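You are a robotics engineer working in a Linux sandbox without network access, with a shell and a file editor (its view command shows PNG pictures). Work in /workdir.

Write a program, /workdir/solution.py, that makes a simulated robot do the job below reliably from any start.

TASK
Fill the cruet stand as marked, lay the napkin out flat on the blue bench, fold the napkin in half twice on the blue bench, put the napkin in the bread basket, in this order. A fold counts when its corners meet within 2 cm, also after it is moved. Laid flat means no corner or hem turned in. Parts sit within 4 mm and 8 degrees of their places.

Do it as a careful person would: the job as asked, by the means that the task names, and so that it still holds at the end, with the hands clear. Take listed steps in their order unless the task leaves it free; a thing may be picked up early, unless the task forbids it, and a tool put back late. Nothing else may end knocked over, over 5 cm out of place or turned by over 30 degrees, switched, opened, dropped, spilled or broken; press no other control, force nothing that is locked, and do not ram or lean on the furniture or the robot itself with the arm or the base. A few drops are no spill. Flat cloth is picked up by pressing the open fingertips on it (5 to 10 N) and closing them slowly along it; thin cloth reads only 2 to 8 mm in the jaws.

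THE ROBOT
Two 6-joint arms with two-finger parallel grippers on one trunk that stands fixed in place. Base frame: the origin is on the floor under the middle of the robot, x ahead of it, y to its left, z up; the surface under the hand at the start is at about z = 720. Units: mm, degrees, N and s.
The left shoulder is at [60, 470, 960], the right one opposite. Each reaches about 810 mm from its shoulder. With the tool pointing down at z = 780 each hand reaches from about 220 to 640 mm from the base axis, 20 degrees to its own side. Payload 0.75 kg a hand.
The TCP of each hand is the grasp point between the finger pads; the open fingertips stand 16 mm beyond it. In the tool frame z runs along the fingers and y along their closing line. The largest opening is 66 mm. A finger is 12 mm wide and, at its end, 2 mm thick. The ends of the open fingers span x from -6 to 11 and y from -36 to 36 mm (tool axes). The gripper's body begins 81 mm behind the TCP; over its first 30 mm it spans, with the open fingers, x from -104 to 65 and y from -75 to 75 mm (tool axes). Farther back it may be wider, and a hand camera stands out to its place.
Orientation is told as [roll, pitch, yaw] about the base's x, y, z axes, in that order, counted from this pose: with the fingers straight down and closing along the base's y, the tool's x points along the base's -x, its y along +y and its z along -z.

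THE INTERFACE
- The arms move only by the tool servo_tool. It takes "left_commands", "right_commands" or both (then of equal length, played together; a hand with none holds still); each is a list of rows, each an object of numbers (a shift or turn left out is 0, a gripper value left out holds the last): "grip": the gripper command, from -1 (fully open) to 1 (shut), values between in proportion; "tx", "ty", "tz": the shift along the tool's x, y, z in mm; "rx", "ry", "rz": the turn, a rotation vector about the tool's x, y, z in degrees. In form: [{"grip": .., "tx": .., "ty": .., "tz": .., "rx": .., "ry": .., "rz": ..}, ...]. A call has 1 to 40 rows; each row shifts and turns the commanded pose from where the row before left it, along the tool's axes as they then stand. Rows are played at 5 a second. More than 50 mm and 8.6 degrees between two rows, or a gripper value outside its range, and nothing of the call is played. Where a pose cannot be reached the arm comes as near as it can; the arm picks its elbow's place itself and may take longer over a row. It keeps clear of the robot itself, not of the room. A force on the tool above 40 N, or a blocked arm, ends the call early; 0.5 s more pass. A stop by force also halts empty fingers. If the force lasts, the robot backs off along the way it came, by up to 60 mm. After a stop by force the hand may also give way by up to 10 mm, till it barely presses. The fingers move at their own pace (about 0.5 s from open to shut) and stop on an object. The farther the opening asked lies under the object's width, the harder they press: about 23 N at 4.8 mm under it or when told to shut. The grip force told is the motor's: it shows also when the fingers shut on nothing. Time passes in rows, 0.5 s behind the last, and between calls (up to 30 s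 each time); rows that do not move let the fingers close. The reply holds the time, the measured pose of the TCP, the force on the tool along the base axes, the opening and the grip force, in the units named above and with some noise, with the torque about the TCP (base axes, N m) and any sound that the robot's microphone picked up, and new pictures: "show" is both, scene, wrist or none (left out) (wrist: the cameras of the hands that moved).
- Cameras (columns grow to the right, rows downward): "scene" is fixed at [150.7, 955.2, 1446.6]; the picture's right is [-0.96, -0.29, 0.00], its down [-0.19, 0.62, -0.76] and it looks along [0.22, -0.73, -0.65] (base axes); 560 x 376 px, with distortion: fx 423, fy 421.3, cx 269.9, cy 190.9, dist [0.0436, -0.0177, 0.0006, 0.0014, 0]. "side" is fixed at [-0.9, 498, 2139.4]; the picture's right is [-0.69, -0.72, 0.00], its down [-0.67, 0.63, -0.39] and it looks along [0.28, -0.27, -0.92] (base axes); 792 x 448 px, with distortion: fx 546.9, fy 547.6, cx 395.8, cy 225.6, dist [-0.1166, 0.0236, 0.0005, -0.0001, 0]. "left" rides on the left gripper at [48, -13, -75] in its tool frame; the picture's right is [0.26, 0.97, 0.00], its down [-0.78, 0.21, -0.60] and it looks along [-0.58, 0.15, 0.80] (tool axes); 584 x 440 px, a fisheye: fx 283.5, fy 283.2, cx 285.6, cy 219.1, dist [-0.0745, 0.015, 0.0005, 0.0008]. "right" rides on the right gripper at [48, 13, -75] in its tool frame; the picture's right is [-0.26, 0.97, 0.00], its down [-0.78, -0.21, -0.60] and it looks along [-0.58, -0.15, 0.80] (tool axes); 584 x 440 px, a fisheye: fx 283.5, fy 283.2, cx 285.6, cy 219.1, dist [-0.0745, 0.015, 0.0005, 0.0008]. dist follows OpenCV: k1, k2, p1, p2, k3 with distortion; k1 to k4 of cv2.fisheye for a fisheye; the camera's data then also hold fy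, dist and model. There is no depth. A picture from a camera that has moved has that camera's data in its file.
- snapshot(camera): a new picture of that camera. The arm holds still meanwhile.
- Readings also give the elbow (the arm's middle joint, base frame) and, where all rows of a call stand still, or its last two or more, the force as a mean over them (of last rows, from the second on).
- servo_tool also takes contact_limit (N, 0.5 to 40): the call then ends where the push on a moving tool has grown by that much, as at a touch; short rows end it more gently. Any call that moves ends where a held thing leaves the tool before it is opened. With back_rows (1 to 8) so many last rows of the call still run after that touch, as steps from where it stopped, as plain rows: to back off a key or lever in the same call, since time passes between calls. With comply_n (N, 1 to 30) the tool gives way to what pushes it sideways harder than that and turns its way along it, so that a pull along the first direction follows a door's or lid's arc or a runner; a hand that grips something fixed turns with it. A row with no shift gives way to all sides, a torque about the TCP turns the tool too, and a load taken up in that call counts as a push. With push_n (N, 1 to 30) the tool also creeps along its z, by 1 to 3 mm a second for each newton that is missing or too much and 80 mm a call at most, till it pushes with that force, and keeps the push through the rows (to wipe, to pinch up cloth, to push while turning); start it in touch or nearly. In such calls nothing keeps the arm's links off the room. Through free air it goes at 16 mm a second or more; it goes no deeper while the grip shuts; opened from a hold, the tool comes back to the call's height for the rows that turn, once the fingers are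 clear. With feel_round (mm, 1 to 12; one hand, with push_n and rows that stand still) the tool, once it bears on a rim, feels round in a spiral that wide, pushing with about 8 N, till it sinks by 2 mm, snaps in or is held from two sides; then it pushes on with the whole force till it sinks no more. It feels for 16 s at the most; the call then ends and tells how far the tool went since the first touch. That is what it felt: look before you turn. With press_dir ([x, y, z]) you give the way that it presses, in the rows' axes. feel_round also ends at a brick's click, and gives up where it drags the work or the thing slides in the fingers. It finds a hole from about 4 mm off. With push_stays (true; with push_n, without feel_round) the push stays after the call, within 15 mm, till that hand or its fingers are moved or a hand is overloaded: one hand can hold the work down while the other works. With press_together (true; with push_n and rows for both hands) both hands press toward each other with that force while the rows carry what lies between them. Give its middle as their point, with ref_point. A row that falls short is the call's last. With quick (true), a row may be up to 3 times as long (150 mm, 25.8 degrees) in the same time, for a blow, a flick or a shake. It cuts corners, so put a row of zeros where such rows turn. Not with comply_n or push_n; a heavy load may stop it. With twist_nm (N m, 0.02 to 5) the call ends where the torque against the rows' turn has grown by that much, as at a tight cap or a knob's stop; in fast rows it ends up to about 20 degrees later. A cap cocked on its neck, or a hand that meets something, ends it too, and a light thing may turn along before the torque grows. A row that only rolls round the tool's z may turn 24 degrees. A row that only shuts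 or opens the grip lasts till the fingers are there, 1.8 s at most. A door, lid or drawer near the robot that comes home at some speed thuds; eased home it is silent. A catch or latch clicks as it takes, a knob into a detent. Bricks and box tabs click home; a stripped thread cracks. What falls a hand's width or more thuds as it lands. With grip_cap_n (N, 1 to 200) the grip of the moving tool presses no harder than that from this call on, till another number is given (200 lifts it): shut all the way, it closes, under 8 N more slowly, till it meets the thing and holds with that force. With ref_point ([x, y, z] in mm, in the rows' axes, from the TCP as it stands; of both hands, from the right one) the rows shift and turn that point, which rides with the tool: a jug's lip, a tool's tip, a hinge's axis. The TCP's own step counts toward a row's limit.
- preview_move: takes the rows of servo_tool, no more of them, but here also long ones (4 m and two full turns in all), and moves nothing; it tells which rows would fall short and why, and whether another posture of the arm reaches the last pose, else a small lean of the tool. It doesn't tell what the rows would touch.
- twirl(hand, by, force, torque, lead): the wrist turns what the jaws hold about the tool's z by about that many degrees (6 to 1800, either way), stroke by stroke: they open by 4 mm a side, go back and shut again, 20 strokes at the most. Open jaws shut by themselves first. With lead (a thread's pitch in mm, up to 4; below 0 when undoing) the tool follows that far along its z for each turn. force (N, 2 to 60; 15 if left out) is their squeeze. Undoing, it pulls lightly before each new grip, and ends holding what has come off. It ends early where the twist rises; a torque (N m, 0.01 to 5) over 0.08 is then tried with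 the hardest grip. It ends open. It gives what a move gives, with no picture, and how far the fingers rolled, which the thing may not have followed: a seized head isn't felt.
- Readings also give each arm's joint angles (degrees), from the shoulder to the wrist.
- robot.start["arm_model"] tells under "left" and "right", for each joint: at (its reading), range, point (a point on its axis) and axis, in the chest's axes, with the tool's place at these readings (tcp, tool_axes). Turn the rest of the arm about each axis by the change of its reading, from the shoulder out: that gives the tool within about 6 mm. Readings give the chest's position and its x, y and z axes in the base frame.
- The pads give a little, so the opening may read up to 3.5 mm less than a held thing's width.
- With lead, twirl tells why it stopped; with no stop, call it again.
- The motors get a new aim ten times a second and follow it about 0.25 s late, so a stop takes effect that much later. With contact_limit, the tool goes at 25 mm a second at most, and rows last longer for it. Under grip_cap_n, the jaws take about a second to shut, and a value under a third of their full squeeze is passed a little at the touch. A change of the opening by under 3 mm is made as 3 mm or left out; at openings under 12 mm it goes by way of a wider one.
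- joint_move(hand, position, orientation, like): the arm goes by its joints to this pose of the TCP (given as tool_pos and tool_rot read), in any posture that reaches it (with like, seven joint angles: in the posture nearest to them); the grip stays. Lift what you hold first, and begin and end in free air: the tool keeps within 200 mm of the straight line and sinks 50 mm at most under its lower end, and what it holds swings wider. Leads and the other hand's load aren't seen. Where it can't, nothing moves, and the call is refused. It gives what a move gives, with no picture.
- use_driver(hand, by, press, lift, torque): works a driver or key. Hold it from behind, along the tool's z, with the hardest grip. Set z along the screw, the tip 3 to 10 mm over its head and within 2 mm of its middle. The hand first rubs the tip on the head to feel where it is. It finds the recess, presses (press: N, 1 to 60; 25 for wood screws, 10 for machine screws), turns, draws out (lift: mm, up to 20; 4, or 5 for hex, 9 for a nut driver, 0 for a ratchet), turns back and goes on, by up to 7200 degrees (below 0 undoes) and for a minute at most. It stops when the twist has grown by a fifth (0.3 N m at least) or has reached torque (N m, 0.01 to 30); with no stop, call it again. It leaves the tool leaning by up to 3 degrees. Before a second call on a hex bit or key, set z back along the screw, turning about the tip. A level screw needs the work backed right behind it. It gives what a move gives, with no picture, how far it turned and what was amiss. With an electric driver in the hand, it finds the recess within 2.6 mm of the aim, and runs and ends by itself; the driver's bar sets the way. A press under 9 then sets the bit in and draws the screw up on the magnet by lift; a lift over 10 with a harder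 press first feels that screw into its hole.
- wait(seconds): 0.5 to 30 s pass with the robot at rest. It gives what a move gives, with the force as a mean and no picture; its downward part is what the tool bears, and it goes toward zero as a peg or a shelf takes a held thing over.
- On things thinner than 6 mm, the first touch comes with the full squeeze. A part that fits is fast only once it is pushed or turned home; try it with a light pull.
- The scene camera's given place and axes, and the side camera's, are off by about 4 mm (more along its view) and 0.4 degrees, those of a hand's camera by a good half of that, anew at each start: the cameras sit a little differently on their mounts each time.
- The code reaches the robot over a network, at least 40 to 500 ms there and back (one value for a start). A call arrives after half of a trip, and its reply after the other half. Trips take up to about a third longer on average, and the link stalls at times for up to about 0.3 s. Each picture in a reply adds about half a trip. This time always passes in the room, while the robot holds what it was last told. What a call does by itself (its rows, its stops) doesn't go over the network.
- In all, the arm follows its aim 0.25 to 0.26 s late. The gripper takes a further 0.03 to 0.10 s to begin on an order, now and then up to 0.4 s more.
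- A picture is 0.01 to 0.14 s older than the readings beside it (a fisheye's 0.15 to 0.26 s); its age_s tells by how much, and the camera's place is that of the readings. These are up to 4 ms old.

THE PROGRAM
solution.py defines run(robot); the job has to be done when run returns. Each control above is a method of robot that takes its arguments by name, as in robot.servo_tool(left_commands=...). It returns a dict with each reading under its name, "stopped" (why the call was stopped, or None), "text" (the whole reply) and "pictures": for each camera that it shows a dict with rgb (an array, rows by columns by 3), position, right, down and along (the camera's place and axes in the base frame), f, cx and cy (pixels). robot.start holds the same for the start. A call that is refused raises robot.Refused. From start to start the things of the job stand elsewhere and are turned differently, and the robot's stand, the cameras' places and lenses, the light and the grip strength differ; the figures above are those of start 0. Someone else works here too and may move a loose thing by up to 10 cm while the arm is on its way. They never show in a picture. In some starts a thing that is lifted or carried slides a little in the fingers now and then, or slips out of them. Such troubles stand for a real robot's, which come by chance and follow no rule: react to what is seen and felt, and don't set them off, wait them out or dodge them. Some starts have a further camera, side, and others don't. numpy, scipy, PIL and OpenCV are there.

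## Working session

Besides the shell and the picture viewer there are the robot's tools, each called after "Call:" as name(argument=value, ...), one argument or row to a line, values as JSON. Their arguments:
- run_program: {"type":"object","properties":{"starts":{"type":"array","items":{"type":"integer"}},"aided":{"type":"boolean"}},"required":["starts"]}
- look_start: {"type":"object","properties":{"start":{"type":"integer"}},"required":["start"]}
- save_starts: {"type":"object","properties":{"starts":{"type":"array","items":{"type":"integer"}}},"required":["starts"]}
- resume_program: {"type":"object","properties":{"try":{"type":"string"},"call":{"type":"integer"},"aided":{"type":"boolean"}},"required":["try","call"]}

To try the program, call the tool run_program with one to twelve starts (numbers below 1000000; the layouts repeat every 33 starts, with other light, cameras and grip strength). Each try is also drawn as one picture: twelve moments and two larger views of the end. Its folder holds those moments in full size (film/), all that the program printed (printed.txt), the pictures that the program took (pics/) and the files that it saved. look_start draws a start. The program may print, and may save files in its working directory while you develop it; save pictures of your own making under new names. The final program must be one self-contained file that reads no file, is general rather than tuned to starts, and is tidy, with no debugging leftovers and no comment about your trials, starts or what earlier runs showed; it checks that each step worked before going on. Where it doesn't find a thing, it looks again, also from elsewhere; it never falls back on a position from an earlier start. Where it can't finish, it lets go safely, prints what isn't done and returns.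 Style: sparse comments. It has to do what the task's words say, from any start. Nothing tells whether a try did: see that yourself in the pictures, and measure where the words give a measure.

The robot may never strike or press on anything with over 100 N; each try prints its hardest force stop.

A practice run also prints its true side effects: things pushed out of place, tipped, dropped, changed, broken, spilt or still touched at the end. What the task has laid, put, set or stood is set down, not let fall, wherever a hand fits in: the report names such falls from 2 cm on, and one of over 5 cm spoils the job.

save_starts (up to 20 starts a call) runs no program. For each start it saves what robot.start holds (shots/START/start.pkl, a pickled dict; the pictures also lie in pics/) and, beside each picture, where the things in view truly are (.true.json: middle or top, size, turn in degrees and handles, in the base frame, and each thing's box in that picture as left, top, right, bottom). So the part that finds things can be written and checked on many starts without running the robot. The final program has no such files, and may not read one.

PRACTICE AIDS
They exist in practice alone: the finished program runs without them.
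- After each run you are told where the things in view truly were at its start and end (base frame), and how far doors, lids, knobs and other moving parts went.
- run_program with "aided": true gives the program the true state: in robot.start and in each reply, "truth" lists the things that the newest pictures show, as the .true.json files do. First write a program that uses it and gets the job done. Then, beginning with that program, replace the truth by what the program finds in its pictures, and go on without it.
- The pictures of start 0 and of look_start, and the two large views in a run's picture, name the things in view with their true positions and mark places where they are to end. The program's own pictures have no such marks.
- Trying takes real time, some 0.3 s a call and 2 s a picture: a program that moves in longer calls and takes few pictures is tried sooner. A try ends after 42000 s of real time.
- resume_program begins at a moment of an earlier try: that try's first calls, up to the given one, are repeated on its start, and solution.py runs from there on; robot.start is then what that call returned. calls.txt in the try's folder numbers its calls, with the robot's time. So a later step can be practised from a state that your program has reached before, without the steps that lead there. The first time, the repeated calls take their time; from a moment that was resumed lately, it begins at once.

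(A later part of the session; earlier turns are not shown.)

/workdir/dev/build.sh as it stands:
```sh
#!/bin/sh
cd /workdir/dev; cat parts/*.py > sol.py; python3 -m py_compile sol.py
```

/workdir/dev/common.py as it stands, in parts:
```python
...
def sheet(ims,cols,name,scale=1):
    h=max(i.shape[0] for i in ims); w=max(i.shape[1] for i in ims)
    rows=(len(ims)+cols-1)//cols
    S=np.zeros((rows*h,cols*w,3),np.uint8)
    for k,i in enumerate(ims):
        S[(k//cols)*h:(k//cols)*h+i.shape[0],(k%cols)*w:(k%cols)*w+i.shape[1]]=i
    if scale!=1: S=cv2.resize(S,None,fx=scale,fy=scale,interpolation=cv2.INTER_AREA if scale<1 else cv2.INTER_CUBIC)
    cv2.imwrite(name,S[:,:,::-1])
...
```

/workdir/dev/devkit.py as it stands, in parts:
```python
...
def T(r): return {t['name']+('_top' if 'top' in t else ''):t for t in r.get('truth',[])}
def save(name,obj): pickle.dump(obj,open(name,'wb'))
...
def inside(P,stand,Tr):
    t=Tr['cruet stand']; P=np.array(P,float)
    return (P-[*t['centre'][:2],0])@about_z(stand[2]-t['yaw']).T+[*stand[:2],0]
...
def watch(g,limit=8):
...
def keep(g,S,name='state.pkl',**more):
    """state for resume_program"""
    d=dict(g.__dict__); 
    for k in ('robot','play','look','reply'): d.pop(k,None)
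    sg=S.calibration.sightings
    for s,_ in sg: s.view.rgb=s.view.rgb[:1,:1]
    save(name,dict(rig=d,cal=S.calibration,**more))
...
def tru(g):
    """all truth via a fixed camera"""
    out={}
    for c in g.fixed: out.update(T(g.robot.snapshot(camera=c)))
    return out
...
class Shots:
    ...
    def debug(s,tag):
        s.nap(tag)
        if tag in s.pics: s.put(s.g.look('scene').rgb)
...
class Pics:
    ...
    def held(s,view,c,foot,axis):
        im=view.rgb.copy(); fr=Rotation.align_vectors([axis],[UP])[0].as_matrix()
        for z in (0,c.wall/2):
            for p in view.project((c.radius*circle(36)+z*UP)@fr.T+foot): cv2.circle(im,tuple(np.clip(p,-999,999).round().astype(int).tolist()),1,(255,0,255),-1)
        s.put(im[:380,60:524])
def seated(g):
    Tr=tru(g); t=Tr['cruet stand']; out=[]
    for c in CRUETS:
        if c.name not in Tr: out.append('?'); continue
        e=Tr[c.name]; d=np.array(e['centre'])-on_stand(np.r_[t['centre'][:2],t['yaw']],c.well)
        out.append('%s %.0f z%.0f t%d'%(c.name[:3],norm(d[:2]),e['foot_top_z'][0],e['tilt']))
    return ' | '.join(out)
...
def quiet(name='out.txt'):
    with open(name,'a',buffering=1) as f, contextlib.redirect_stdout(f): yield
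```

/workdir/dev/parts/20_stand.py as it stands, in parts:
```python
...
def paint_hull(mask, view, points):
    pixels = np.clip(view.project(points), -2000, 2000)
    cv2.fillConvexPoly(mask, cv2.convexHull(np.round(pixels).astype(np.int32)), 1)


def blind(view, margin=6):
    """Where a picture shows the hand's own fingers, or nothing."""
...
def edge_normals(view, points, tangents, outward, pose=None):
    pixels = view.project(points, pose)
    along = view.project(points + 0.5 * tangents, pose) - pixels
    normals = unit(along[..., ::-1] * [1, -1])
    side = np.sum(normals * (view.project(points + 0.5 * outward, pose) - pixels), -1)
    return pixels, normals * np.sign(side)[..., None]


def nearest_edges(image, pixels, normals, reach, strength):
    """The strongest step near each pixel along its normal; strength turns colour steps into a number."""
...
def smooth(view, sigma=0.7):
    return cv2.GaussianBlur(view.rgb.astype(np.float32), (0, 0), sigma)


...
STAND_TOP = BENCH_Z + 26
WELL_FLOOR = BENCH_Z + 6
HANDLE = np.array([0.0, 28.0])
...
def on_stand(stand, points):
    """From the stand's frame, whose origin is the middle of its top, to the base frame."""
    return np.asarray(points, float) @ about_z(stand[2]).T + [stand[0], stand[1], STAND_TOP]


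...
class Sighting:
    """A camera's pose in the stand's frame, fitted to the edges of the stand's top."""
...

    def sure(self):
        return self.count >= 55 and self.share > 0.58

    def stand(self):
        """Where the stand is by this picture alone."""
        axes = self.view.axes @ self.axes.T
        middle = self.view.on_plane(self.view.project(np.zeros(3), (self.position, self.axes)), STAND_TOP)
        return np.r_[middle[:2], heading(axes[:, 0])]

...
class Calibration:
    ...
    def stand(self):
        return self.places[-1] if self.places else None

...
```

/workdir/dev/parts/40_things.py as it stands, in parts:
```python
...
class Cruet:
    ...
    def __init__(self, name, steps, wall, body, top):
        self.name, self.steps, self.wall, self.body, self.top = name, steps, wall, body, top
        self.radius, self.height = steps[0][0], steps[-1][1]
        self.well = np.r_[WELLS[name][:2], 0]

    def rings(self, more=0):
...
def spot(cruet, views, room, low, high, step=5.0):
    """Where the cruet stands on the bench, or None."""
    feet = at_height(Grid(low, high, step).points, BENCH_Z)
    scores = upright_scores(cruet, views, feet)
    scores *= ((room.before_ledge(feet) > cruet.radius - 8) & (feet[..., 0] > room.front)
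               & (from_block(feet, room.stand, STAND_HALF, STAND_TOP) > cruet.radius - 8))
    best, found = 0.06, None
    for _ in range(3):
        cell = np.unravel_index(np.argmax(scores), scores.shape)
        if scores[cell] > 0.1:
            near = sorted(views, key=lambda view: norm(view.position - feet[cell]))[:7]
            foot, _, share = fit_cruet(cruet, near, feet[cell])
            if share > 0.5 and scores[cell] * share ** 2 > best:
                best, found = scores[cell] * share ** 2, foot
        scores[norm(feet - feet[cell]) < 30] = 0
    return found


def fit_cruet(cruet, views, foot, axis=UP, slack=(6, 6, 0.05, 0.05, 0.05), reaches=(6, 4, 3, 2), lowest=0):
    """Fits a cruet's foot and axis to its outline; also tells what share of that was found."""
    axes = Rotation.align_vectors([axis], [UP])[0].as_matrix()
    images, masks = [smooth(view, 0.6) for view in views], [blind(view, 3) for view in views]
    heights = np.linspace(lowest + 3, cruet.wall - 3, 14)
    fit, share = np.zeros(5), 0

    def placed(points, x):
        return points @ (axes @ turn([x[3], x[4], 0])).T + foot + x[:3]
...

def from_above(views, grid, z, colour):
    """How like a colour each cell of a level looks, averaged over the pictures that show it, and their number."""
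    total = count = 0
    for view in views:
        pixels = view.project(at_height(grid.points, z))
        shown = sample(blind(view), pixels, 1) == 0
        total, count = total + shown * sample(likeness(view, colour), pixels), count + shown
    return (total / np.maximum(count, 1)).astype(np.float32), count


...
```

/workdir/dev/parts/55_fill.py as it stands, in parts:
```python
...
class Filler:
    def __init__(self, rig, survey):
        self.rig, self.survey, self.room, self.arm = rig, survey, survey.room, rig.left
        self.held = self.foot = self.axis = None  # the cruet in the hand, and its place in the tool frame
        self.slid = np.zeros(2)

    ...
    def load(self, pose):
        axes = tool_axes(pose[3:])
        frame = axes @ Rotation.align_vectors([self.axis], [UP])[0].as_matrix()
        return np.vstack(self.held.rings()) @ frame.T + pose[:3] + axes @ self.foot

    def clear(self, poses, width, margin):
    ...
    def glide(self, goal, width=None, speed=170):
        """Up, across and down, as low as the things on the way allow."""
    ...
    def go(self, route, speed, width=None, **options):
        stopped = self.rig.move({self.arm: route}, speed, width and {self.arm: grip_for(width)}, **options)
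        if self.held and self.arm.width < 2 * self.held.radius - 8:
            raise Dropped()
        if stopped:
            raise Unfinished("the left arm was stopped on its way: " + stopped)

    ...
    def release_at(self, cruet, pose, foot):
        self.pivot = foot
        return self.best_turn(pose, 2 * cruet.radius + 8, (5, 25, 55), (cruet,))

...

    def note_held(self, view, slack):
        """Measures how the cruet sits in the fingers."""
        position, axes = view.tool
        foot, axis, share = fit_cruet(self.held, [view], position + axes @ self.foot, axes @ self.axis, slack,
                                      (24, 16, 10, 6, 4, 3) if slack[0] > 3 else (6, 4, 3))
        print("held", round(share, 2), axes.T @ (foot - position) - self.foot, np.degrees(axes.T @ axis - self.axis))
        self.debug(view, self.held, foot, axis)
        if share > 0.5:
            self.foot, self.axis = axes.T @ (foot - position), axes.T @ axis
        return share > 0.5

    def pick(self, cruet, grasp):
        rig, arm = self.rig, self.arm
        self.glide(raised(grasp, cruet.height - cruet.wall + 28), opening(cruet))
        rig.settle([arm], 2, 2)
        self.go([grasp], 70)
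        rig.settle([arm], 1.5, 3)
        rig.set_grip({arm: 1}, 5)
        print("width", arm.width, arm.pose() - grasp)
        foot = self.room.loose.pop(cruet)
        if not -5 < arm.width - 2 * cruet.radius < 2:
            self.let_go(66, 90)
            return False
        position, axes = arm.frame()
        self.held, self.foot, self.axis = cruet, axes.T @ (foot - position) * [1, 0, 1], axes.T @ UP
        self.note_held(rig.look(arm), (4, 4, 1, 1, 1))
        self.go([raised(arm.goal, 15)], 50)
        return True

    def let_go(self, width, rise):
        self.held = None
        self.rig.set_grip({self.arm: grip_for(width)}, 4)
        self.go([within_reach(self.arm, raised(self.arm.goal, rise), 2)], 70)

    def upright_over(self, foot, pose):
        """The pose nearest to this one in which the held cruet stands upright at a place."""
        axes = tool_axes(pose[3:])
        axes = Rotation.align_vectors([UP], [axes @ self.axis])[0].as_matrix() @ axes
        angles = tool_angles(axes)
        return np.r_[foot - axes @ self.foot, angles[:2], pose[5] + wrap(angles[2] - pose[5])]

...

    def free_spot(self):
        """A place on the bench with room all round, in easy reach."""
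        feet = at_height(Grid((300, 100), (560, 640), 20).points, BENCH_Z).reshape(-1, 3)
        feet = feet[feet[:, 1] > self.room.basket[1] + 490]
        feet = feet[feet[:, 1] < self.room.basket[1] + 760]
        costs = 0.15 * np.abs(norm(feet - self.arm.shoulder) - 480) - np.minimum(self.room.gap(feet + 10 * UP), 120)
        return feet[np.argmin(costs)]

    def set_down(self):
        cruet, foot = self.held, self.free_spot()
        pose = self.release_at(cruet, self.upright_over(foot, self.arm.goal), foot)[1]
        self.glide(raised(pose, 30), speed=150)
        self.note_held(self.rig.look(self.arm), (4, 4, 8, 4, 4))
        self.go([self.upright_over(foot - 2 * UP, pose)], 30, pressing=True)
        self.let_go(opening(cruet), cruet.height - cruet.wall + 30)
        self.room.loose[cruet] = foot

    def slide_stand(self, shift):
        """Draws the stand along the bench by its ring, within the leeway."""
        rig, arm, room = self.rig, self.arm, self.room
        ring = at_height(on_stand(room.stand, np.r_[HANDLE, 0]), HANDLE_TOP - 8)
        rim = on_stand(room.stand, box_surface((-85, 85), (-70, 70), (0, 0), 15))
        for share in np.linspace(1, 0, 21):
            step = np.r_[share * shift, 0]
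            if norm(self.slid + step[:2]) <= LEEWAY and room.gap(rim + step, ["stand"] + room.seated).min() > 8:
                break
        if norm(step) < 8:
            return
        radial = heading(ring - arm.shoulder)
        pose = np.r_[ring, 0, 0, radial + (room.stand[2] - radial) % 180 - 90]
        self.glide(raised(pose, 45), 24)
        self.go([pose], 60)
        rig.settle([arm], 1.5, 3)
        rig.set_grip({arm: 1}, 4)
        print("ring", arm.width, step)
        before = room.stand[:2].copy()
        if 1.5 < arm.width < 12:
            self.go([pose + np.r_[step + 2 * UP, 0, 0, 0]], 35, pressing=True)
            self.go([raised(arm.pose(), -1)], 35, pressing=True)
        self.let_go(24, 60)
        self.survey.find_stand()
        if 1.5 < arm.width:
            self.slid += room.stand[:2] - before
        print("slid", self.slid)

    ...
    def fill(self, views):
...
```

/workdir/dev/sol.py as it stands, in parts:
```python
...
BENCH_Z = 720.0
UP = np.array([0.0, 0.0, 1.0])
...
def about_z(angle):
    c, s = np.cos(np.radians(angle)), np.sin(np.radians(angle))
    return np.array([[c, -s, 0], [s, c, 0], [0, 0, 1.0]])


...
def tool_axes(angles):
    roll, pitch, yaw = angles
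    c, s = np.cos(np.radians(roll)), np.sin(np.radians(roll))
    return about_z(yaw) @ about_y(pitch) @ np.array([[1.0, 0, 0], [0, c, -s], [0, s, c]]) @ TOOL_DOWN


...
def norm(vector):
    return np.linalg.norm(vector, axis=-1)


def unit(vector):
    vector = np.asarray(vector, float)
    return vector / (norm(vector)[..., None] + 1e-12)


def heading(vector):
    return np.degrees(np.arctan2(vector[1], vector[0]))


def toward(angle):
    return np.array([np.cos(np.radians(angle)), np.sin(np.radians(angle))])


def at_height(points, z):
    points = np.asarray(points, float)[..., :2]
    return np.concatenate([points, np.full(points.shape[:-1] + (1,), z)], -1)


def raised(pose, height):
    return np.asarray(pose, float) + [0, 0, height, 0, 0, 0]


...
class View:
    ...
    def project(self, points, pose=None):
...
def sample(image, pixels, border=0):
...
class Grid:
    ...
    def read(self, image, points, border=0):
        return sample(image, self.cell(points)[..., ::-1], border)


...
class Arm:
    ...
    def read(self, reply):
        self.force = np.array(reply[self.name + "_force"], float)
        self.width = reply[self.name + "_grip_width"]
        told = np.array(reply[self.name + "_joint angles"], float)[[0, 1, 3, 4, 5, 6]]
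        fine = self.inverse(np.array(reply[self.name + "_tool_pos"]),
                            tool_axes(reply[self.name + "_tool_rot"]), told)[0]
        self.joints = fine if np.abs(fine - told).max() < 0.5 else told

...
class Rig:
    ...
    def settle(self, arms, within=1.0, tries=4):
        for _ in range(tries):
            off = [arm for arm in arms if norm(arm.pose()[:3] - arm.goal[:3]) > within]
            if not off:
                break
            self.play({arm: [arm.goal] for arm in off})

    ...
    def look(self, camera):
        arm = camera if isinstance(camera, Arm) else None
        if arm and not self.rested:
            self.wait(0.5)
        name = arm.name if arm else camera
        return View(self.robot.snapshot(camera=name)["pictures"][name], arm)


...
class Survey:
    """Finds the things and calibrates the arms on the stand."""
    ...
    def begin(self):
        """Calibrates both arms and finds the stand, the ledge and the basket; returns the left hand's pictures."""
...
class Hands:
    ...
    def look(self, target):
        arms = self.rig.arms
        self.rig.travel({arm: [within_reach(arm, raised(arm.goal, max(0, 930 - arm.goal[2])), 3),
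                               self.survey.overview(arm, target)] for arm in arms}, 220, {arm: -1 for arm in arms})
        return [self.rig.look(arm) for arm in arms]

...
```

View /workdir/dev/o.png

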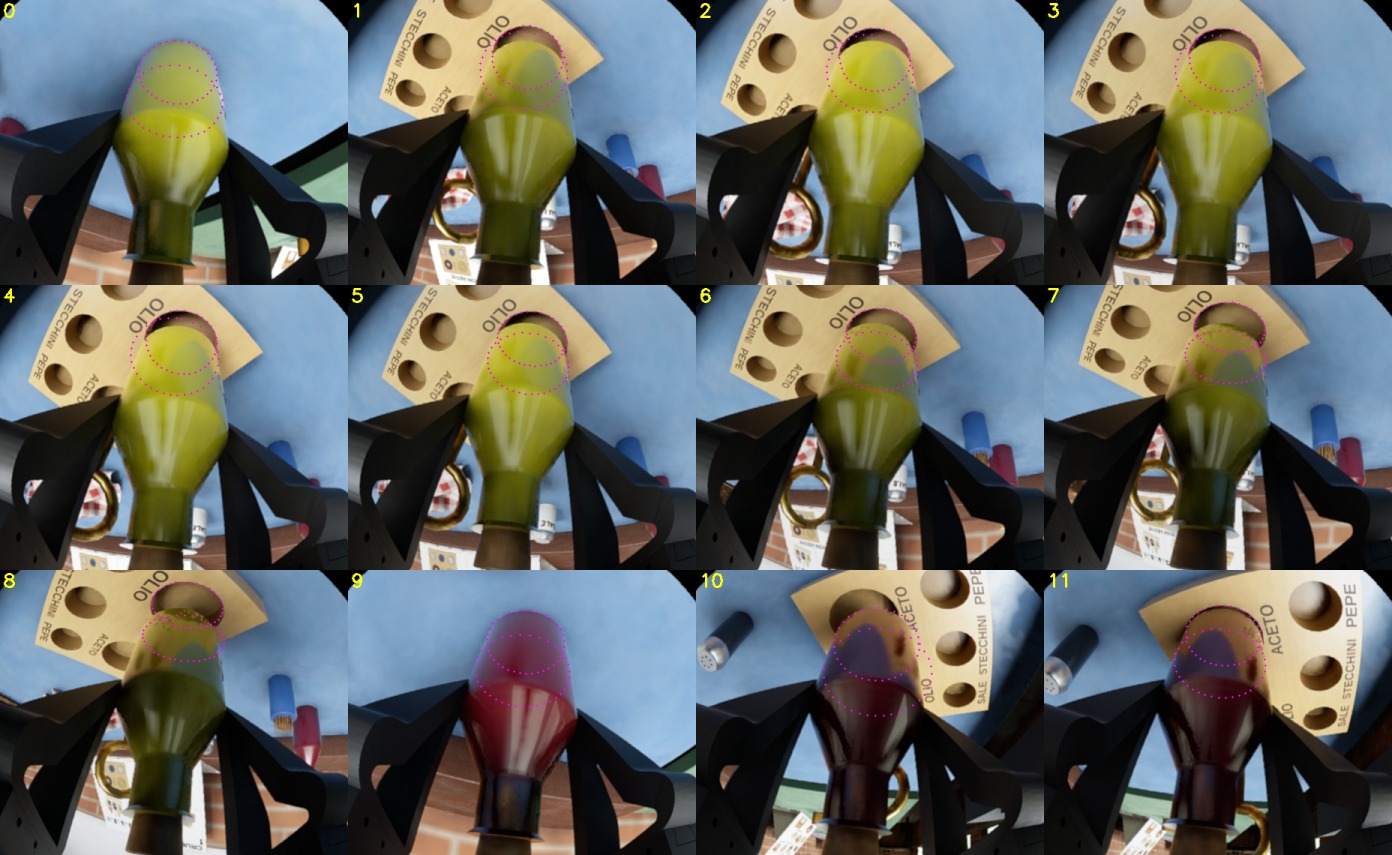

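```bash
cd /workdir; sed -n 71,135p runs/054_start0/out.txt | cut -c1-110 | grep -v "^   well\|^aim" ; cd dev; python3 - <<'P'
import glob,cv2
from common import sheet
f=sorted(glob.glob('/workdir/runs/054_start0/top*.png')); print(len(f))
ims=[]
for k in (13,14,15,17,20,24,26,28,30,33,36,38):
    if k<len(f):
        im=cv2.imread(f[k]); cv2.putText(im,str(k),(4,22),0,.8,(0,255,255),2); ims.append(im[...,::-1])
sheet(ims,4,'o.png',0.75)
P
```

```text
held 0.86 [0.2 0.4 0.9] [-2.6 -0.9  0.9]
off [2.4 0.6 3.1]
held 0.8 [ 0.5 -0.5 -0.4] [-0.5 -0.4  0.2]
off [1.3 0.1 4. ]
held 0.82 [3.7 0.9 4.1] [-7.3 -1.3  3.3]
off [ 4.9 -0.2 -0.7]
in [ 0.4 -0.4  3.1 -0.5 -0.3  0.4]
down [ 0.7 -2.5  3.5 -0.6 -0.6  0.1]
plan salt shaker 9.0 [615.  316.1 775.    0.  -20.  -15.5]
check salt shaker [-1.  3. -0.]
width 32.9 [ 0.4  0.9  0.2 -0.1 -0.   0.4]
held 0.88 [ 1.2  0.1 -3.3] [ 0.1  0.1 -0. ]
place 8.7 [286.2 393.  778.6   0.1 -19.9 -58.4]
held 0.77 [-1.5 -0.5 -2.2] [10.1  0.8 -2.6]
held 0.82 [-0.1  0.2  2.8] [-1.3 -0.3  0.2]
off [ 0.5 -1.1  0.5]
held 0.84 [ 0.  -0.2  0.1] [-1.2 -0.1  0.3]
off [ 0.6 -0.4  4.1]
in [ 0.1 -0.2  0.8  0.2 -0.  -0. ]
down [ 0.1  1.   2.8  0.3 -0.  -0.2]
plan pepper shaker 9.0 [510.8 330.2 775.    0.  -20.  -17.2]
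check pepper shaker [-0.9  8.4  0. ]
width 32.9 [-0.1  1.2 -0.8 -0.1  0.2  0.5]
held 1.0 [-3.2 -0.   5. ] [ 0.   0.7 -0. ]
place 8.6 [320.  290.4 783.8   0.6 -19.7  -4.5]
held 0.74 [ 2.1 -1.5  5.4] [ 1.4  3.3 -0.3]
held 0.97 [-3.   2.5 -6.1] [ 0.8 -3.9 -0.4]
plan pepper shaker 9.0 [480.  520.  775.    0.  -20.    6.8]
check pepper shaker [ 1.1  0.1 -0. ]
width 33.1 [-0.2 -0.1  0.3  0.1 -0.  -0.2]
held 1.0 [-0.4  0.4  4.9] [-0.   0.5  0. ]
place 9.4 [332.1 288.2 785.7   0.6 -20.1  -3.8]
held 0.8 [-0.2 -0.2 -1.4] [ 1.7  1.5 -0.6]
held 0.97 [0.  0.4 1.1] [-1.1 -2.3  0.3]
plan pepper shaker 9.0 [480.  540.  775.    0.  -20.    9.5]
check pepper shaker [ 0.1 -0.5 -0. ]
width 33.1 [ 0.5  1.  -0.1 -0.  -0.2 -0.1]
held 1.0 [-0.5  0.4  5.7] [-0.2  0.3  0.1]
place 9.1 [332.4 288.6 786.1   0.3 -20.4  -3.7]
held 0.75 [12.8 -0.3 20.7] [-6.7 -0.   3. ]
held 0.57 [-32.5   1.4 -52.2] [59.4 -2.5 97.7]
OFF left 401.3 [ 494.7  543.8  735.5 -177.2   34.8 -155.4] [-27.    2.   48.8 119.5 -40.8  96.3] -78
OFF left 402.1 [ 302.4  347.7 1061.     0.    -2.2    0. ] [ 163.6  199.5 -276.8  -58.    -3.3  -59.4] 35
plan pepper shaker 9.0 [480.  540.  775.    0.  -20.    9.5]
OFF left 405.4 [387.6 531.1 913.  -58.   -5.  -59.5] [-4.2 -0.1 -7.9 -2.5  0.5  0.4] 4
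check pepper shaker None
plan pepper shaker 9.0 [209.7 504.5 775.    0.  -20.  163. ]
check pepper shaker None
31
```

View /workdir/dev/o.png

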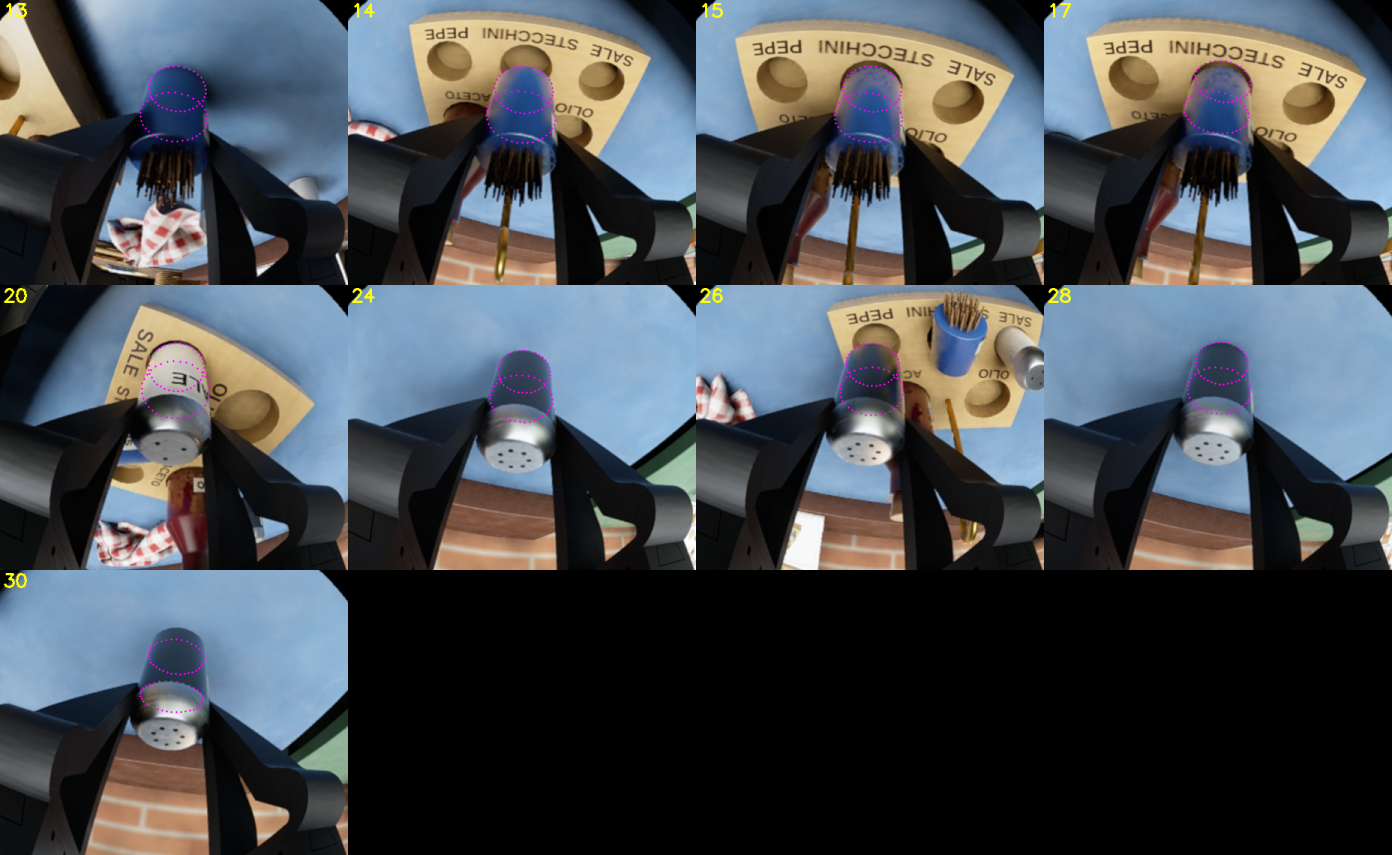

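```bash
cd /workdir; grep -n "^aim" runs/054_start0/out.txt | tail -12 | tr '\n' ' '; echo; grep -v "^   well\|^held\|^off\|^check" runs/054_start13/out.txt | cut -c1-100 | head -64 | paste - - | cut -c1-180; grep -n -i "stop" runs/054_start13/calls.txt | head
```

```text
51:aim 121 1.0 55:aim 129 0.99 71:aim 138 0.99 74:aim 122 0.98 78:aim 124 0.99 82:aim 113 0.98 93:aim 63 0.97 96:aim 64 1.0 100:aim 66 1.0 111:aim 50 0.34 119:aim 57 0.33 127:aim 49 0.31 
ring 3.2 [42.  0.  0.]	slid [45.   1.6]
plan oil flask 8.5 [532.4 453.1 782.    0.  -20.   -2.1]	width 48.8 [ 0.9  0.2 -1.  -0.  -0.1  0.2]
place 20.3 [307.1 343.8 783.6  -0.3 -20.1 -76.6]	aim 116 0.96
aim 92 0.96	aim 91 0.96
aim 94 0.96	in [-0.1  0.2 -0.9  0.1  0.3 -0.1]
down [ 0.7  0.5 -0.3  0.2 -0.1 -0.2]	plan vinegar flask 7.2 [407.9 376.1 782.    0.  -20.  -55.1]
width 48.8 [ 0.1 -1.2 -0.  -0.1 -0.1 -0.1]	place 11.1 [296.4 262.2 787.4  -0.5 -19.8  48.1]
aim 128 0.98	aim 127 1.0
aim 124 0.99	aim 125 1.0
in [-0.4 -0.1  0.1 -0.2 -0.1  0.2]	down [-0.6  0.8 -0.5  0.2 -0.2  0.1]
plan toothpick pot 7.2 [439.5 262.6 769.    0.   10.  -28.7]	width 32.4 [-0.4  2.1 -1.1 -0.1  0.2 -0.3]
place -2.3 [241.2 306.2 775.9   0.7  23.6  56.6]	plan toothpick pot 6.8 [480.  400.  769.    0.   10.   -9.5]
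plan salt shaker 7.1 [405.6 523.4 775.    0.  -20.  -31.2]	width 33.0 [ 0.8  1.5 -0.   0.1  0.5  0.4]
place 8.5 [ 243.6  374.7  780.     5.2  -26.7 -120.3]	aim 68 0.74
aim 58 0.75	aim 64 0.89
aim 61 0.88	in [-1.8 -0.9  0.5  0.  -0.2  0. ]
down [-0.1 -1.5  4.3  0.4 -0.3 -0.2]	plan toothpick pot 6.0 [444.3 406.2 769.    0.   10.   -9.4]
plan pepper shaker 9.0 [558.3 167.1 775.    0.   -5.  -31.3]	width 0.0 [ 0.8 -0.3  2.   0.  -0.  -0.1]
plan pepper shaker 9.0 [488.2 161.6 775.    0.   -5.  -35.8]	plan pepper shaker 9.0 [488.2 161.5 775.    0.   -5.  -35.8]
plan pepper shaker 9.0 [488.  161.7 775.    0.   -5.  -35.8]	width 32.8 [ 1.7 -1.2  2.2 -0.3 -0.3 -0.1]
place 14.6 [224.6 245.  783.4  12.2   3.7  -4.3]	aim 58 0.86
OFF left 864.2 [236.  258.5 779.   -8.6   8.7  -6.6] [ 8.3 -3.1  8.2 -0.8 -1.9 -0.7] 19	aim 75 0.71
```

```bash
cd /workdir/dev
python3 - <<'P'
p='parts/20_stand.py'; s=open(p).read()
s=s.replace("WELL_FLOOR = BENCH_Z + 6","WELL_FLOOR = BENCH_Z + 8")
s=s.replace('''    def sure(self):
        return self.count >= 55 and self.share > 0.58''','''    def sure(self, count=55):
        return self.count >= count and self.share > 0.58''')
open(p,'w').write(s)
p='parts/40_things.py'; s=open(p).read()
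i=s.index('def fit_cruet'); j=s.index('def from_above')
s=s[:i]+'''def fit_cruet(cruet, views, foot, reaches=(6, 4, 3, 2)):
    """Fits an upright cruet's place to its outline; also tells what share of that was found."""
    images, masks = [smooth(view, 0.6) for view in views], [blind(view, 3) for view in views]
    heights = np.linspace(3, cruet.wall - 12, 14)
    fit, share = np.zeros(2), 0
    for reach in reaches:
        edges, shown = [], 0
        for view, image, mask in zip(views, images, masks):
            eye = (view.position - foot)[:2] - fit
            graze = np.degrees(np.arccos(min(cruet.glass / norm(eye), 0.9)))
            ways = np.r_[[-graze] * 14, [graze] * 14, np.linspace(-graze, graze, 16)]
            normals = at_height(toward(heading(eye) + ways).T, 0)
            points = foot + cruet.glass * normals + np.r_[heights, heights, np.zeros(16)][:, None] * UP
            wall = (np.arange(len(ways)) < 28)[:, None]
            pixels, across = edge_normals(view, points + np.r_[fit, 0], np.where(wall, UP, np.cross(UP, normals)),
                                          np.where(wall, normals, normals - UP))
            found, step = nearest_edges(image, pixels, across, reach, norm)
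            free = sample(mask, pixels, 1) == 0
            good, shown = free & (step > 4), shown + free.sum()
            edges.append((view, points[good], found[good], across[good]))
        if sum(len(edge[1]) for edge in edges) < 12:
            return foot, 0

        def misfit(x):
            return np.concatenate([np.sum((view.project(points + np.r_[x, 0]) - found) * across, 1)
                                   for view, points, found, across in edges] + [x / 6])

        result = least_squares(misfit, fit, loss="cauchy", f_scale=reach / 4, max_nfev=12)
        fit, share = result.x, (np.abs(result.fun[:-2]) < max(1, reach / 2)).sum() / max(shown, 24)
    return foot + np.r_[fit, 0], share


'''+s[j:]
s=s.replace("foot, _, share = fit_cruet","foot, share = fit_cruet")
s=s.replace("        self.radius, self.height = steps[0][0], steps[-1][1]\n","        self.radius, self.height = steps[0][0], steps[-1][1]\n        self.glass = self.radius\n")
open(p,'w').write(s)

p='parts/55_fill.py'; s=open(p).read()
s=s.replace("self.held = self.foot = self.axis = None  # the cruet in the hand, and its place in the tool frame","self.held = self.foot = None  # the cruet in the hand, and its foot in the tool frame")
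s=s.replace('''        axes = tool_axes(pose[3:])
        frame = axes @ Rotation.align_vectors([self.axis], [UP])[0].as_matrix()
        return np.vstack(self.held.rings()) @ frame.T + pose[:3] + axes @ self.foot
''','''        return np.vstack(self.held.rings()) + pose[:3] + tool_axes(pose[3:]) @ self.foot
''')
i=s.index('    def note_held'); j=s.index('    def pick(')
s=s[:i]+s[j:]
s=s.replace('''        position, axes = arm.frame()
        self.held, self.foot, self.axis = cruet, axes.T @ (foot - position) * [1, 0, 1], axes.T @ UP
        self.note_held(rig.look(arm), (4, 4, 1, 1, 1))
''','''        view = rig.look(arm)
        position, axes = view.tool
        foot -= axes[:, 1] * (axes[:, 1] @ (foot - position))
        fitted, share = fit_cruet(cruet, [view], at_height(foot, BENCH_Z), (10, 6, 4, 3))
        print("held", round(share, 2), axes.T @ (fitted - foot))
        self.held, self.foot = cruet, axes.T @ ((fitted if share > 0.5 else foot) - position)
        self.debug("grasp", view)
''')
i=s.index('    def upright_over'); j=s.index('    def free_spot')
s=s[:i]+'''    def over(self, foot, pose):
        """The pose, shifted so that the held cruet's foot is at a place."""
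        return np.r_[foot - tool_axes(pose[3:]) @ self.foot, pose[3:]]

    def aim(self):
        """Where the hand's camera sees the middle of the well, or None."""
        view = self.rig.look(self.arm)
        self.debug("aim", view)
        hidden = self.room.hidden(view, 4)
        for rings in self.load(self.arm.pose()).reshape(-1, 24, 3):
            paint_hull(hidden, view, rings + 2.5 * unit(rings - rings.mean(0)))
        sighting = Sighting(view, self.room.stand, hidden, (12, 8, 5, 3, 2, 2))
        print("aim", sighting.count, round(sighting.share, 2))
        if not sighting.sure(30):
            return None
        well = view.position + view.axes @ sighting.axes.T @ (self.held.well - sighting.position)
        print("   well", well - on_stand(self.room.stand, self.held.well))
        return well

    def insert(self):
        """Lowers the held cruet into its well; returns whether it got to the bottom."""
        rig, arm, cruet = self.rig, self.arm, self.held
        seat = self.room.seat(cruet)
        room, pose = self.release_at(cruet, self.over(seat, arm.goal), seat)
        print("place", round(room, 1), pose)
        if room < -1:
            return False
        self.glide(raised(pose, 42), speed=150)
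        rig.settle([arm], 1.5, 2)
        well = self.aim()
        for nudge in ([0, 0], [2, 0], [-2, 0]) if well is not None else ():
            self.go([self.over(well + 5 * UP, pose)], 50)
            for _ in range(2):
                rig.settle([arm], 0.6, 4)
                seen = self.aim()
                well = well if seen is None else seen
                mouth = well + about_z(pose[5])[:, :2] @ nudge
                print("off", (arm.pose() - self.over(mouth, pose))[:3])
                if norm((arm.pose() - self.over(mouth, pose))[:2]) < 0.8:
                    break
                self.go([self.over(mouth + 5 * UP, pose)], 50)
            goal = self.over(mouth - 6 * UP, pose)
            self.go([goal], 25, pressing=True)
            print("in", arm.pose() - goal)
            if arm.pose()[2] < goal[2] + 3.5:
                goal = raised(goal, 7 - STAND_TOP + WELL_FLOOR)
                self.go([goal], 30, pressing=True)
                print("down", arm.pose() - goal)
                if arm.pose()[2] < goal[2] + 5:
                    self.debug("down", rig.look(arm))
                    self.let_go(2 * cruet.radius + 9, cruet.height - cruet.wall + 30)
                    return True
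        self.go([raised(pose, 42)], 50)
        return False

'''+s[j:]
s=s.replace('''        pose = self.release_at(cruet, self.upright_over(foot, self.arm.goal), foot)[1]
        self.glide(raised(pose, 30), speed=150)
        self.note_held(self.rig.look(self.arm), (4, 4, 8, 4, 4))
        self.go([self.upright_over(foot - 2 * UP, pose)], 30, pressing=True)
''','''        pose = self.release_at(cruet, self.over(foot, self.arm.goal), foot)[1]
        self.glide(raised(pose, 25), speed=150)
        self.go([raised(pose, -2)], 30, pressing=True)
''')
s=s.replace("(5, 25, 55), (cruet,))","(2, 25, 55), (cruet,))")
s=s.replace('''        before = room.stand[:2].copy()
        if 1.5 < arm.width < 12:''','''        places, gripped = self.survey.calibration.places, 1.5 < arm.width < 12
        if gripped:''').replace('''        if 1.5 < arm.width:
            self.slid += room.stand[:2] - before
''','''        if gripped:
            self.slid += step[:2]
''').replace("        places, gripped = self.survey.calibration.places, 1.5 < arm.width < 12\n","        gripped = 1.5 < arm.width < 12\n")
open(p,'w').write(s)
s=open('devkit.py').read()
s+='''
class HeldLog:
    def __init__(s,g,S,F): s.g,s.S,s.F,s.log=g,S,F,[]
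    def __call__(s,tag,view):
        Tr=T(s.g.robot.snapshot(camera='left')); c=s.F.held
        if 'cruet stand' in Tr: s.T0=Tr
        e=Tr.get(c.name); v=copy.copy(view); v.__dict__.pop('tones',None); v.arm=copy.copy(view.arm)
        p=inside(e['centre'],s.ref[0],s.ref[1]) if e else None
        if e: print('  TRUE',tag,c.name,view.tool[1].T@(p-view.tool[0]),e['tilt'],e['foot_top_z'])
        s.log.append((tag,c.name,v,s.F.foot,e,p))
'''
open('devkit.py','w').write(s)
P
./build.sh
cat > ../solution.py <<'P'
import sys; sys.path.insert(0,'/workdir/dev')
from devkit import *
def run(robot):
    g=Rig(robot); watch(g); S=Survey(g); L,R=g.arms; F=Filler(g,S); P=F.debug=HeldLog(g,S,F); err=''
    with quiet():
        try:
            V=S.begin(); P.ref=(S.room.stand.copy(),tru(g)); F.fill(V)
        except Unfinished as e: err=str(e)
    T0=tru(g); keep(g,S,T0=T0,room=S.room); save('log.pkl',P.log); print(err,seated(g))
P
```

```text
(no output)
```

Call:
run_program(
  starts=[0,13,5,9,20,7],
  aided=true,
)

```text
start 0: the program ran to its end; ended at 293 s after 292 calls; force stops 0; side effects: none; picture: runs/055_start0/film.png
truly, at the start (base frame, mm): cruet stand middle [320.0, 361.0, 798.0], turned -67.0 degrees; oil flask middle [430.0, 620.0, 783.0], turned -153.0 degrees; vinegar flask middle [584.0, 507.0, 783.0], turned 114.0 degrees; salt shaker middle [603.0, 321.0, 752.0], turned -137.0 degrees; pepper shaker middle [499.0, 333.0, 752.0], turned 139.0 degrees; toothpick pot middle [489.0, 464.0, 753.0], turned 77.0 degrees; napkin middle [479.0, 103.0, 743.0], its own corners [[418.0, 142.0, 724.0], [473.0, 30.0, 730.0], [584.0, 75.0, 725.0], [467.0, 248.0, 722.0]], 25% lying open; blue bench top [440.0, 110.0, 720.0],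 turned -90.0 degrees; bread basket top [355.0, -210.0, 726.0], turned -90.0 degrees; bread basket middle [355.0, -210.0, 735.0], turned -90.0 degrees
truly, at the end (base frame, mm): cruet stand middle [319.0, 362.0, 798.0], turned -66.0 degrees; oil flask middle [327.0, 413.0, 791.0], turned 145.0 degrees; vinegar flask middle [363.0, 334.0, 791.0], turned -173.0 degrees; salt shaker middle [262.0, 400.0, 760.0], turned -180.0 degrees; pepper shaker middle [307.0, 297.0, 760.0], turned 162.0 degrees; toothpick pot middle [287.0, 347.0, 761.0], turned 94.0 degrees; napkin middle [479.0, 103.0, 743.0], its own corners [[418.0, 142.0, 724.0], [473.0, 30.0, 730.0], [584.0, 75.0, 725.0], [467.0, 248.0, 722.0]], 25% lying open; blue bench top [440.0, 110.0, 720.0], turned -90.0 degrees; bread basket top [355.0, -210.0, 726.0], turned -90.0 degrees
 oil 0 z728 t0 | vin 1 z728 t0 | too 1 z728 t0 | sal 2 z728 t0 | pep 2 z728 t0

start 13: the program ran to its end; ended at 333 s after 281 calls; force stops 0; side effects: none; picture: runs/055_start13/film.png
truly, at the start (base frame, mm): cruet stand middle [234.0, 306.0, 798.0], turned -98.0 degrees; oil flask middle [539.0, 452.0, 783.0], turned 42.0 degrees; vinegar flask middle [414.0, 375.0, 783.0], turned 113.0 degrees; salt shaker middle [412.0, 523.0, 752.0], turned -50.0 degrees; pepper shaker middle [565.0, 165.0, 752.0], turned -130.0 degrees; toothpick pot middle [445.0, 262.0, 753.0], turned 147.0 degrees; napkin middle [377.0, 78.0, 740.0], its own corners [[325.0, 77.0, 730.0], [384.0, -19.0, 722.0], [369.0, 91.0, 768.0], [355.0, 195.0, 721.0]], 16% lying open; blue bench top [390.0, 60.0, 720.0], turned -90.0 degrees; bread basket top [305.0, -260.0, 726.0], turned -90.0 degrees; bread basket middle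 [305.0, -260.0, 735.0], turned -90.0 degrees; leaflet middle [764.0, 90.0, 903.0], turned -90.0 degrees
truly, at the end (base frame, mm): cruet stand middle [278.0, 306.0, 798.0], turned -98.0 degrees; oil flask middle [311.0, 344.0, 791.0], turned -23.0 degrees; vinegar flask middle [300.0, 258.0, 791.0], turned -143.0 degrees; salt shaker middle [249.0, 366.0, 760.0], turned -99.0 degrees; pepper shaker middle [235.0, 254.0, 760.0], turned -101.0 degrees; toothpick pot middle [242.0, 311.0, 761.0], turned 4.0 degrees; napkin middle [377.0, 78.0, 740.0], its own corners [[325.0, 77.0, 730.0], [384.0, -19.0, 722.0], [369.0, 91.0, 768.0], [355.0, 195.0, 721.0]], 16% lying open; blue bench top [390.0, 60.0, 720.0], turned -90.0 degrees; bread basket top [305.0, -260.0, 726.0], turned -90.0 degrees; bread basket middle [305.0, -260.0, 735.0], turned -90.0 degrees
 oil 1 z728 t0 | vin 2 z728 t0 | too 0 z728 t0 | sal 1 z728 t0 | pep 2 z728 t0

start 5: the program ran to its end; ended at 382 s after 342 calls; force stops 0; side effects: none; picture: runs/055_start5/film.png
truly, at the start (base frame, mm): cruet stand middle [336.0, 167.0, 798.0], turned -84.0 degrees; oil flask middle [653.0, 196.0, 783.0], turned -176.0 degrees; vinegar flask middle [507.0, 387.0, 783.0], turned 73.0 degrees; salt shaker middle [462.0, 142.0, 752.0], turned -18.0 degrees; pepper shaker middle [564.0, 266.0, 752.0], turned 106.0 degrees; toothpick pot middle [641.0, 96.0, 753.0], turned -138.0 degrees; napkin middle [446.0, -140.0, 739.0], its own corners [[396.0, -146.0, 728.0], [445.0, -239.0, 722.0], [448.0, -74.0, 751.0], [417.0, -22.0, 721.0]], 18% lying open; blue bench top [490.0, -90.0, 720.0], turned -90.0 degrees; bread basket top [405.0, -410.0, 726.0], turned -90.0 degrees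; red tape gun middle [469.0, 984.0, 749.0], turned 10.0 degrees; bread basket middle [405.0, -410.0, 735.0], turned -90.0 degrees
truly, at the end (base frame, mm): cruet stand middle [333.0, 181.0, 798.0], turned -79.0 degrees; oil flask middle [350.0, 229.0, 791.0], turned 139.0 degrees; vinegar flask middle [370.0, 143.0, 791.0], turned 147.0 degrees; salt shaker middle [286.0, 228.0, 760.0], turned 74.0 degrees; pepper shaker middle [307.0, 120.0, 760.0], turned 124.0 degrees; toothpick pot middle [298.0, 173.0, 761.0], turned -104.0 degrees; napkin middle [446.0, -140.0, 739.0], its own corners [[396.0, -146.0, 728.0], [445.0, -239.0, 722.0], [448.0, -74.0, 751.0], [417.0, -22.0, 721.0]], 18% lying open; blue bench top [490.0, -90.0, 720.0], turned -90.0 degrees; bread basket top [405.0, -410.0, 726.0], turned -90.0 degrees; bread basket middle [405.0, -410.0, 735.0], turned -90.0 degrees
 oil 2 z728 t0 | vin 2 z728 t0 | too 1 z728 t0 | sal 1 z728 t0 | pep 2 z728 t0

start 9: the program ran to its end; ended at 367 s after 352 calls; force stops 0; side effects: none; picture: runs/055_start9/film.png
truly, at the start (base frame, mm): cruet stand middle [246.0, 331.0, 798.0], turned -105.0 degrees; oil flask middle [419.0, 473.0, 783.0], turned -111.0 degrees; vinegar flask middle [531.0, 250.0, 783.0], turned 98.0 degrees; salt shaker middle [341.0, 179.0, 752.0], turned -87.0 degrees; pepper shaker middle [459.0, 201.0, 752.0], turned 26.0 degrees; toothpick pot middle [438.0, 311.0, 753.0], turned 91.0 degrees; napkin middle [337.0, -23.0, 739.0], its own corners [[270.0, -25.0, 727.0], [329.0, -123.0, 723.0], [405.0, 49.0, 738.0], [300.0, 106.0, 721.0]], 24% lying open; blue bench top [390.0, 10.0, 720.0], turned -90.0 degrees; bread basket top [305.0, -310.0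, 726.0], turned -90.0 degrees
truly, at the end (base frame, mm): cruet stand middle [286.0, 332.0, 798.0], turned -105.0 degrees; oil flask middle [324.0, 366.0, 791.0], turned -171.0 degrees; vinegar flask middle [302.0, 284.0, 791.0], turned 156.0 degrees; salt shaker middle [264.0, 396.0, 760.0], turned -91.0 degrees; pepper shaker middle [237.0, 288.0, 760.0], turned 125.0 degrees; toothpick pot middle [250.0, 341.0, 761.0], turned 122.0 degrees; napkin middle [337.0, -23.0, 739.0], its own corners [[270.0, -25.0, 727.0], [329.0, -123.0, 723.0], [405.0, 49.0, 738.0], [300.0, 106.0, 721.0]], 24% lying open; blue bench top [390.0, 10.0, 720.0], turned -90.0 degrees; bread basket top [305.0, -310.0, 726.0], turned -90.0 degrees; bread basket middle [305.0, -310.0, 735.0], turned -90.0 degrees
 oil 0 z728 t0 | vin 1 z728 t0 | too 1 z728 t0 | sal 2 z728 t0 | pep 1 z728 t0

start 20: the program ran to its end; ended at 528 s after 439 calls; force stops 0; side effects: none; picture: runs/055_start20/film.png
truly, at the start (base frame, mm): cruet stand middle [289.0, 350.0, 798.0], turned 98.0 degrees; oil flask middle [360.0, 490.0, 783.0], turned -86.0 degrees; vinegar flask middle [530.0, 246.0, 783.0], turned -123.0 degrees; salt shaker middle [694.0, 393.0, 752.0], turned -141.0 degrees; pepper shaker middle [583.0, 477.0, 752.0], turned 135.0 degrees; toothpick pot middle [526.0, 394.0, 753.0], turned -72.0 degrees; napkin middle [440.0, 74.0, 741.0], its own corners [[372.0, 81.0, 721.0], [461.0, -18.0, 722.0], [467.0, 107.0, 757.0], [420.0, 201.0, 722.0]], 23% lying open; bread basket top [355.0, -260.0, 726.0], turned -90.0 degrees; bread basket middle [355.0, -260.0, 735.0], turned -90.0 degrees
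truly, at the end (base frame, mm): cruet stand middle [288.0, 350.0, 798.0], turned 98.0 degrees; oil flask middle [266.0, 303.0, 791.0], turned 11.0 degrees; vinegar flask middle [254.0, 390.0, 791.0], turned -169.0 degrees; salt shaker middle [331.0, 300.0, 760.0], turned 62.0 degrees; pepper shaker middle [317.0, 411.0, 760.0], turned 42.0 degrees; toothpick pot middle [325.0, 355.0, 761.0], turned 163.0 degrees; napkin middle [440.0, 74.0, 741.0], its own corners [[372.0, 81.0, 721.0], [461.0, -18.0, 722.0], [467.0, 107.0, 757.0], [420.0, 201.0, 722.0]], 23% lying open; blue bench top [440.0, 60.0, 720.0], turned -90.0 degrees; bread basket top [355.0, -260.0, 726.0], turned -90.0 degrees; bread basket middle [355.0, -260.0, 735.0], turned -90.0 degrees
 oil 1 z728 t0 | vin 1 z728 t0 | too 1 z728 t0 | sal 1 z728 t0 | pep 1 z728 t0

start 7: the program ran to its end; ended at 711 s after 571 calls; force stops 0; side effects: none; picture: runs/055_start7/film.png
truly, at the start (base frame, mm): cruet stand middle [279.0, 280.0, 798.0], turned -78.0 degrees; oil flask middle [461.0, 335.0, 783.0], turned 7.0 degrees; vinegar flask middle [563.0, 305.0, 783.0], turned -68.0 degrees; salt shaker middle [650.0, 92.0, 752.0], turned -96.0 degrees; pepper shaker middle [431.0, 243.0, 752.0], turned 104.0 degrees; toothpick pot middle [571.0, 111.0, 753.0], turned -142.0 degrees; napkin middle [363.0, -3.0, 740.0], its own corners [[295.0, -1.0, 721.0], [373.0, -113.0, 723.0], [374.0, 73.0, 747.0], [333.0, 113.0, 725.0]], 23% lying open; blue bench top [440.0, -40.0, 720.0], turned -90.0 degrees; bread basket top [355.0, -360.0, 726.0], turned -90.0 degrees; bread basket middle [355.0, -360.0, 735.0], turned -90.0 degrees
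truly, at the end (base frame, mm): cruet stand middle [291.0, 280.0, 798.0], turned -79.0 degrees; oil flask middle [309.0, 329.0, 791.0], turned -44.0 degrees; vinegar flask middle [327.0, 244.0, 791.0], turned 11.0 degrees; salt shaker middle [244.0, 329.0, 760.0], turned 180.0 degrees; pepper shaker middle [266.0, 217.0, 760.0], turned 164.0 degrees; toothpick pot middle [255.0, 274.0, 761.0], turned -102.0 degrees; napkin middle [363.0, -3.0, 740.0], its own corners [[295.0, -1.0, 721.0], [373.0, -113.0, 723.0], [374.0, 73.0, 747.0], [333.0, 113.0, 725.0]], 23% lying open; blue bench top [440.0, -40.0, 720.0], turned -90.0 degrees; bread basket top [355.0, -360.0, 726.0], turned -90.0 degrees; bread basket middle [355.0, -360.0, 735.0], turned -90.0 degrees
 oil 2 z728 t0 | vin 1 z728 t0 | too 1 z728 t0 | sal 1 z728 t0 | pep 1 z728 t0
```

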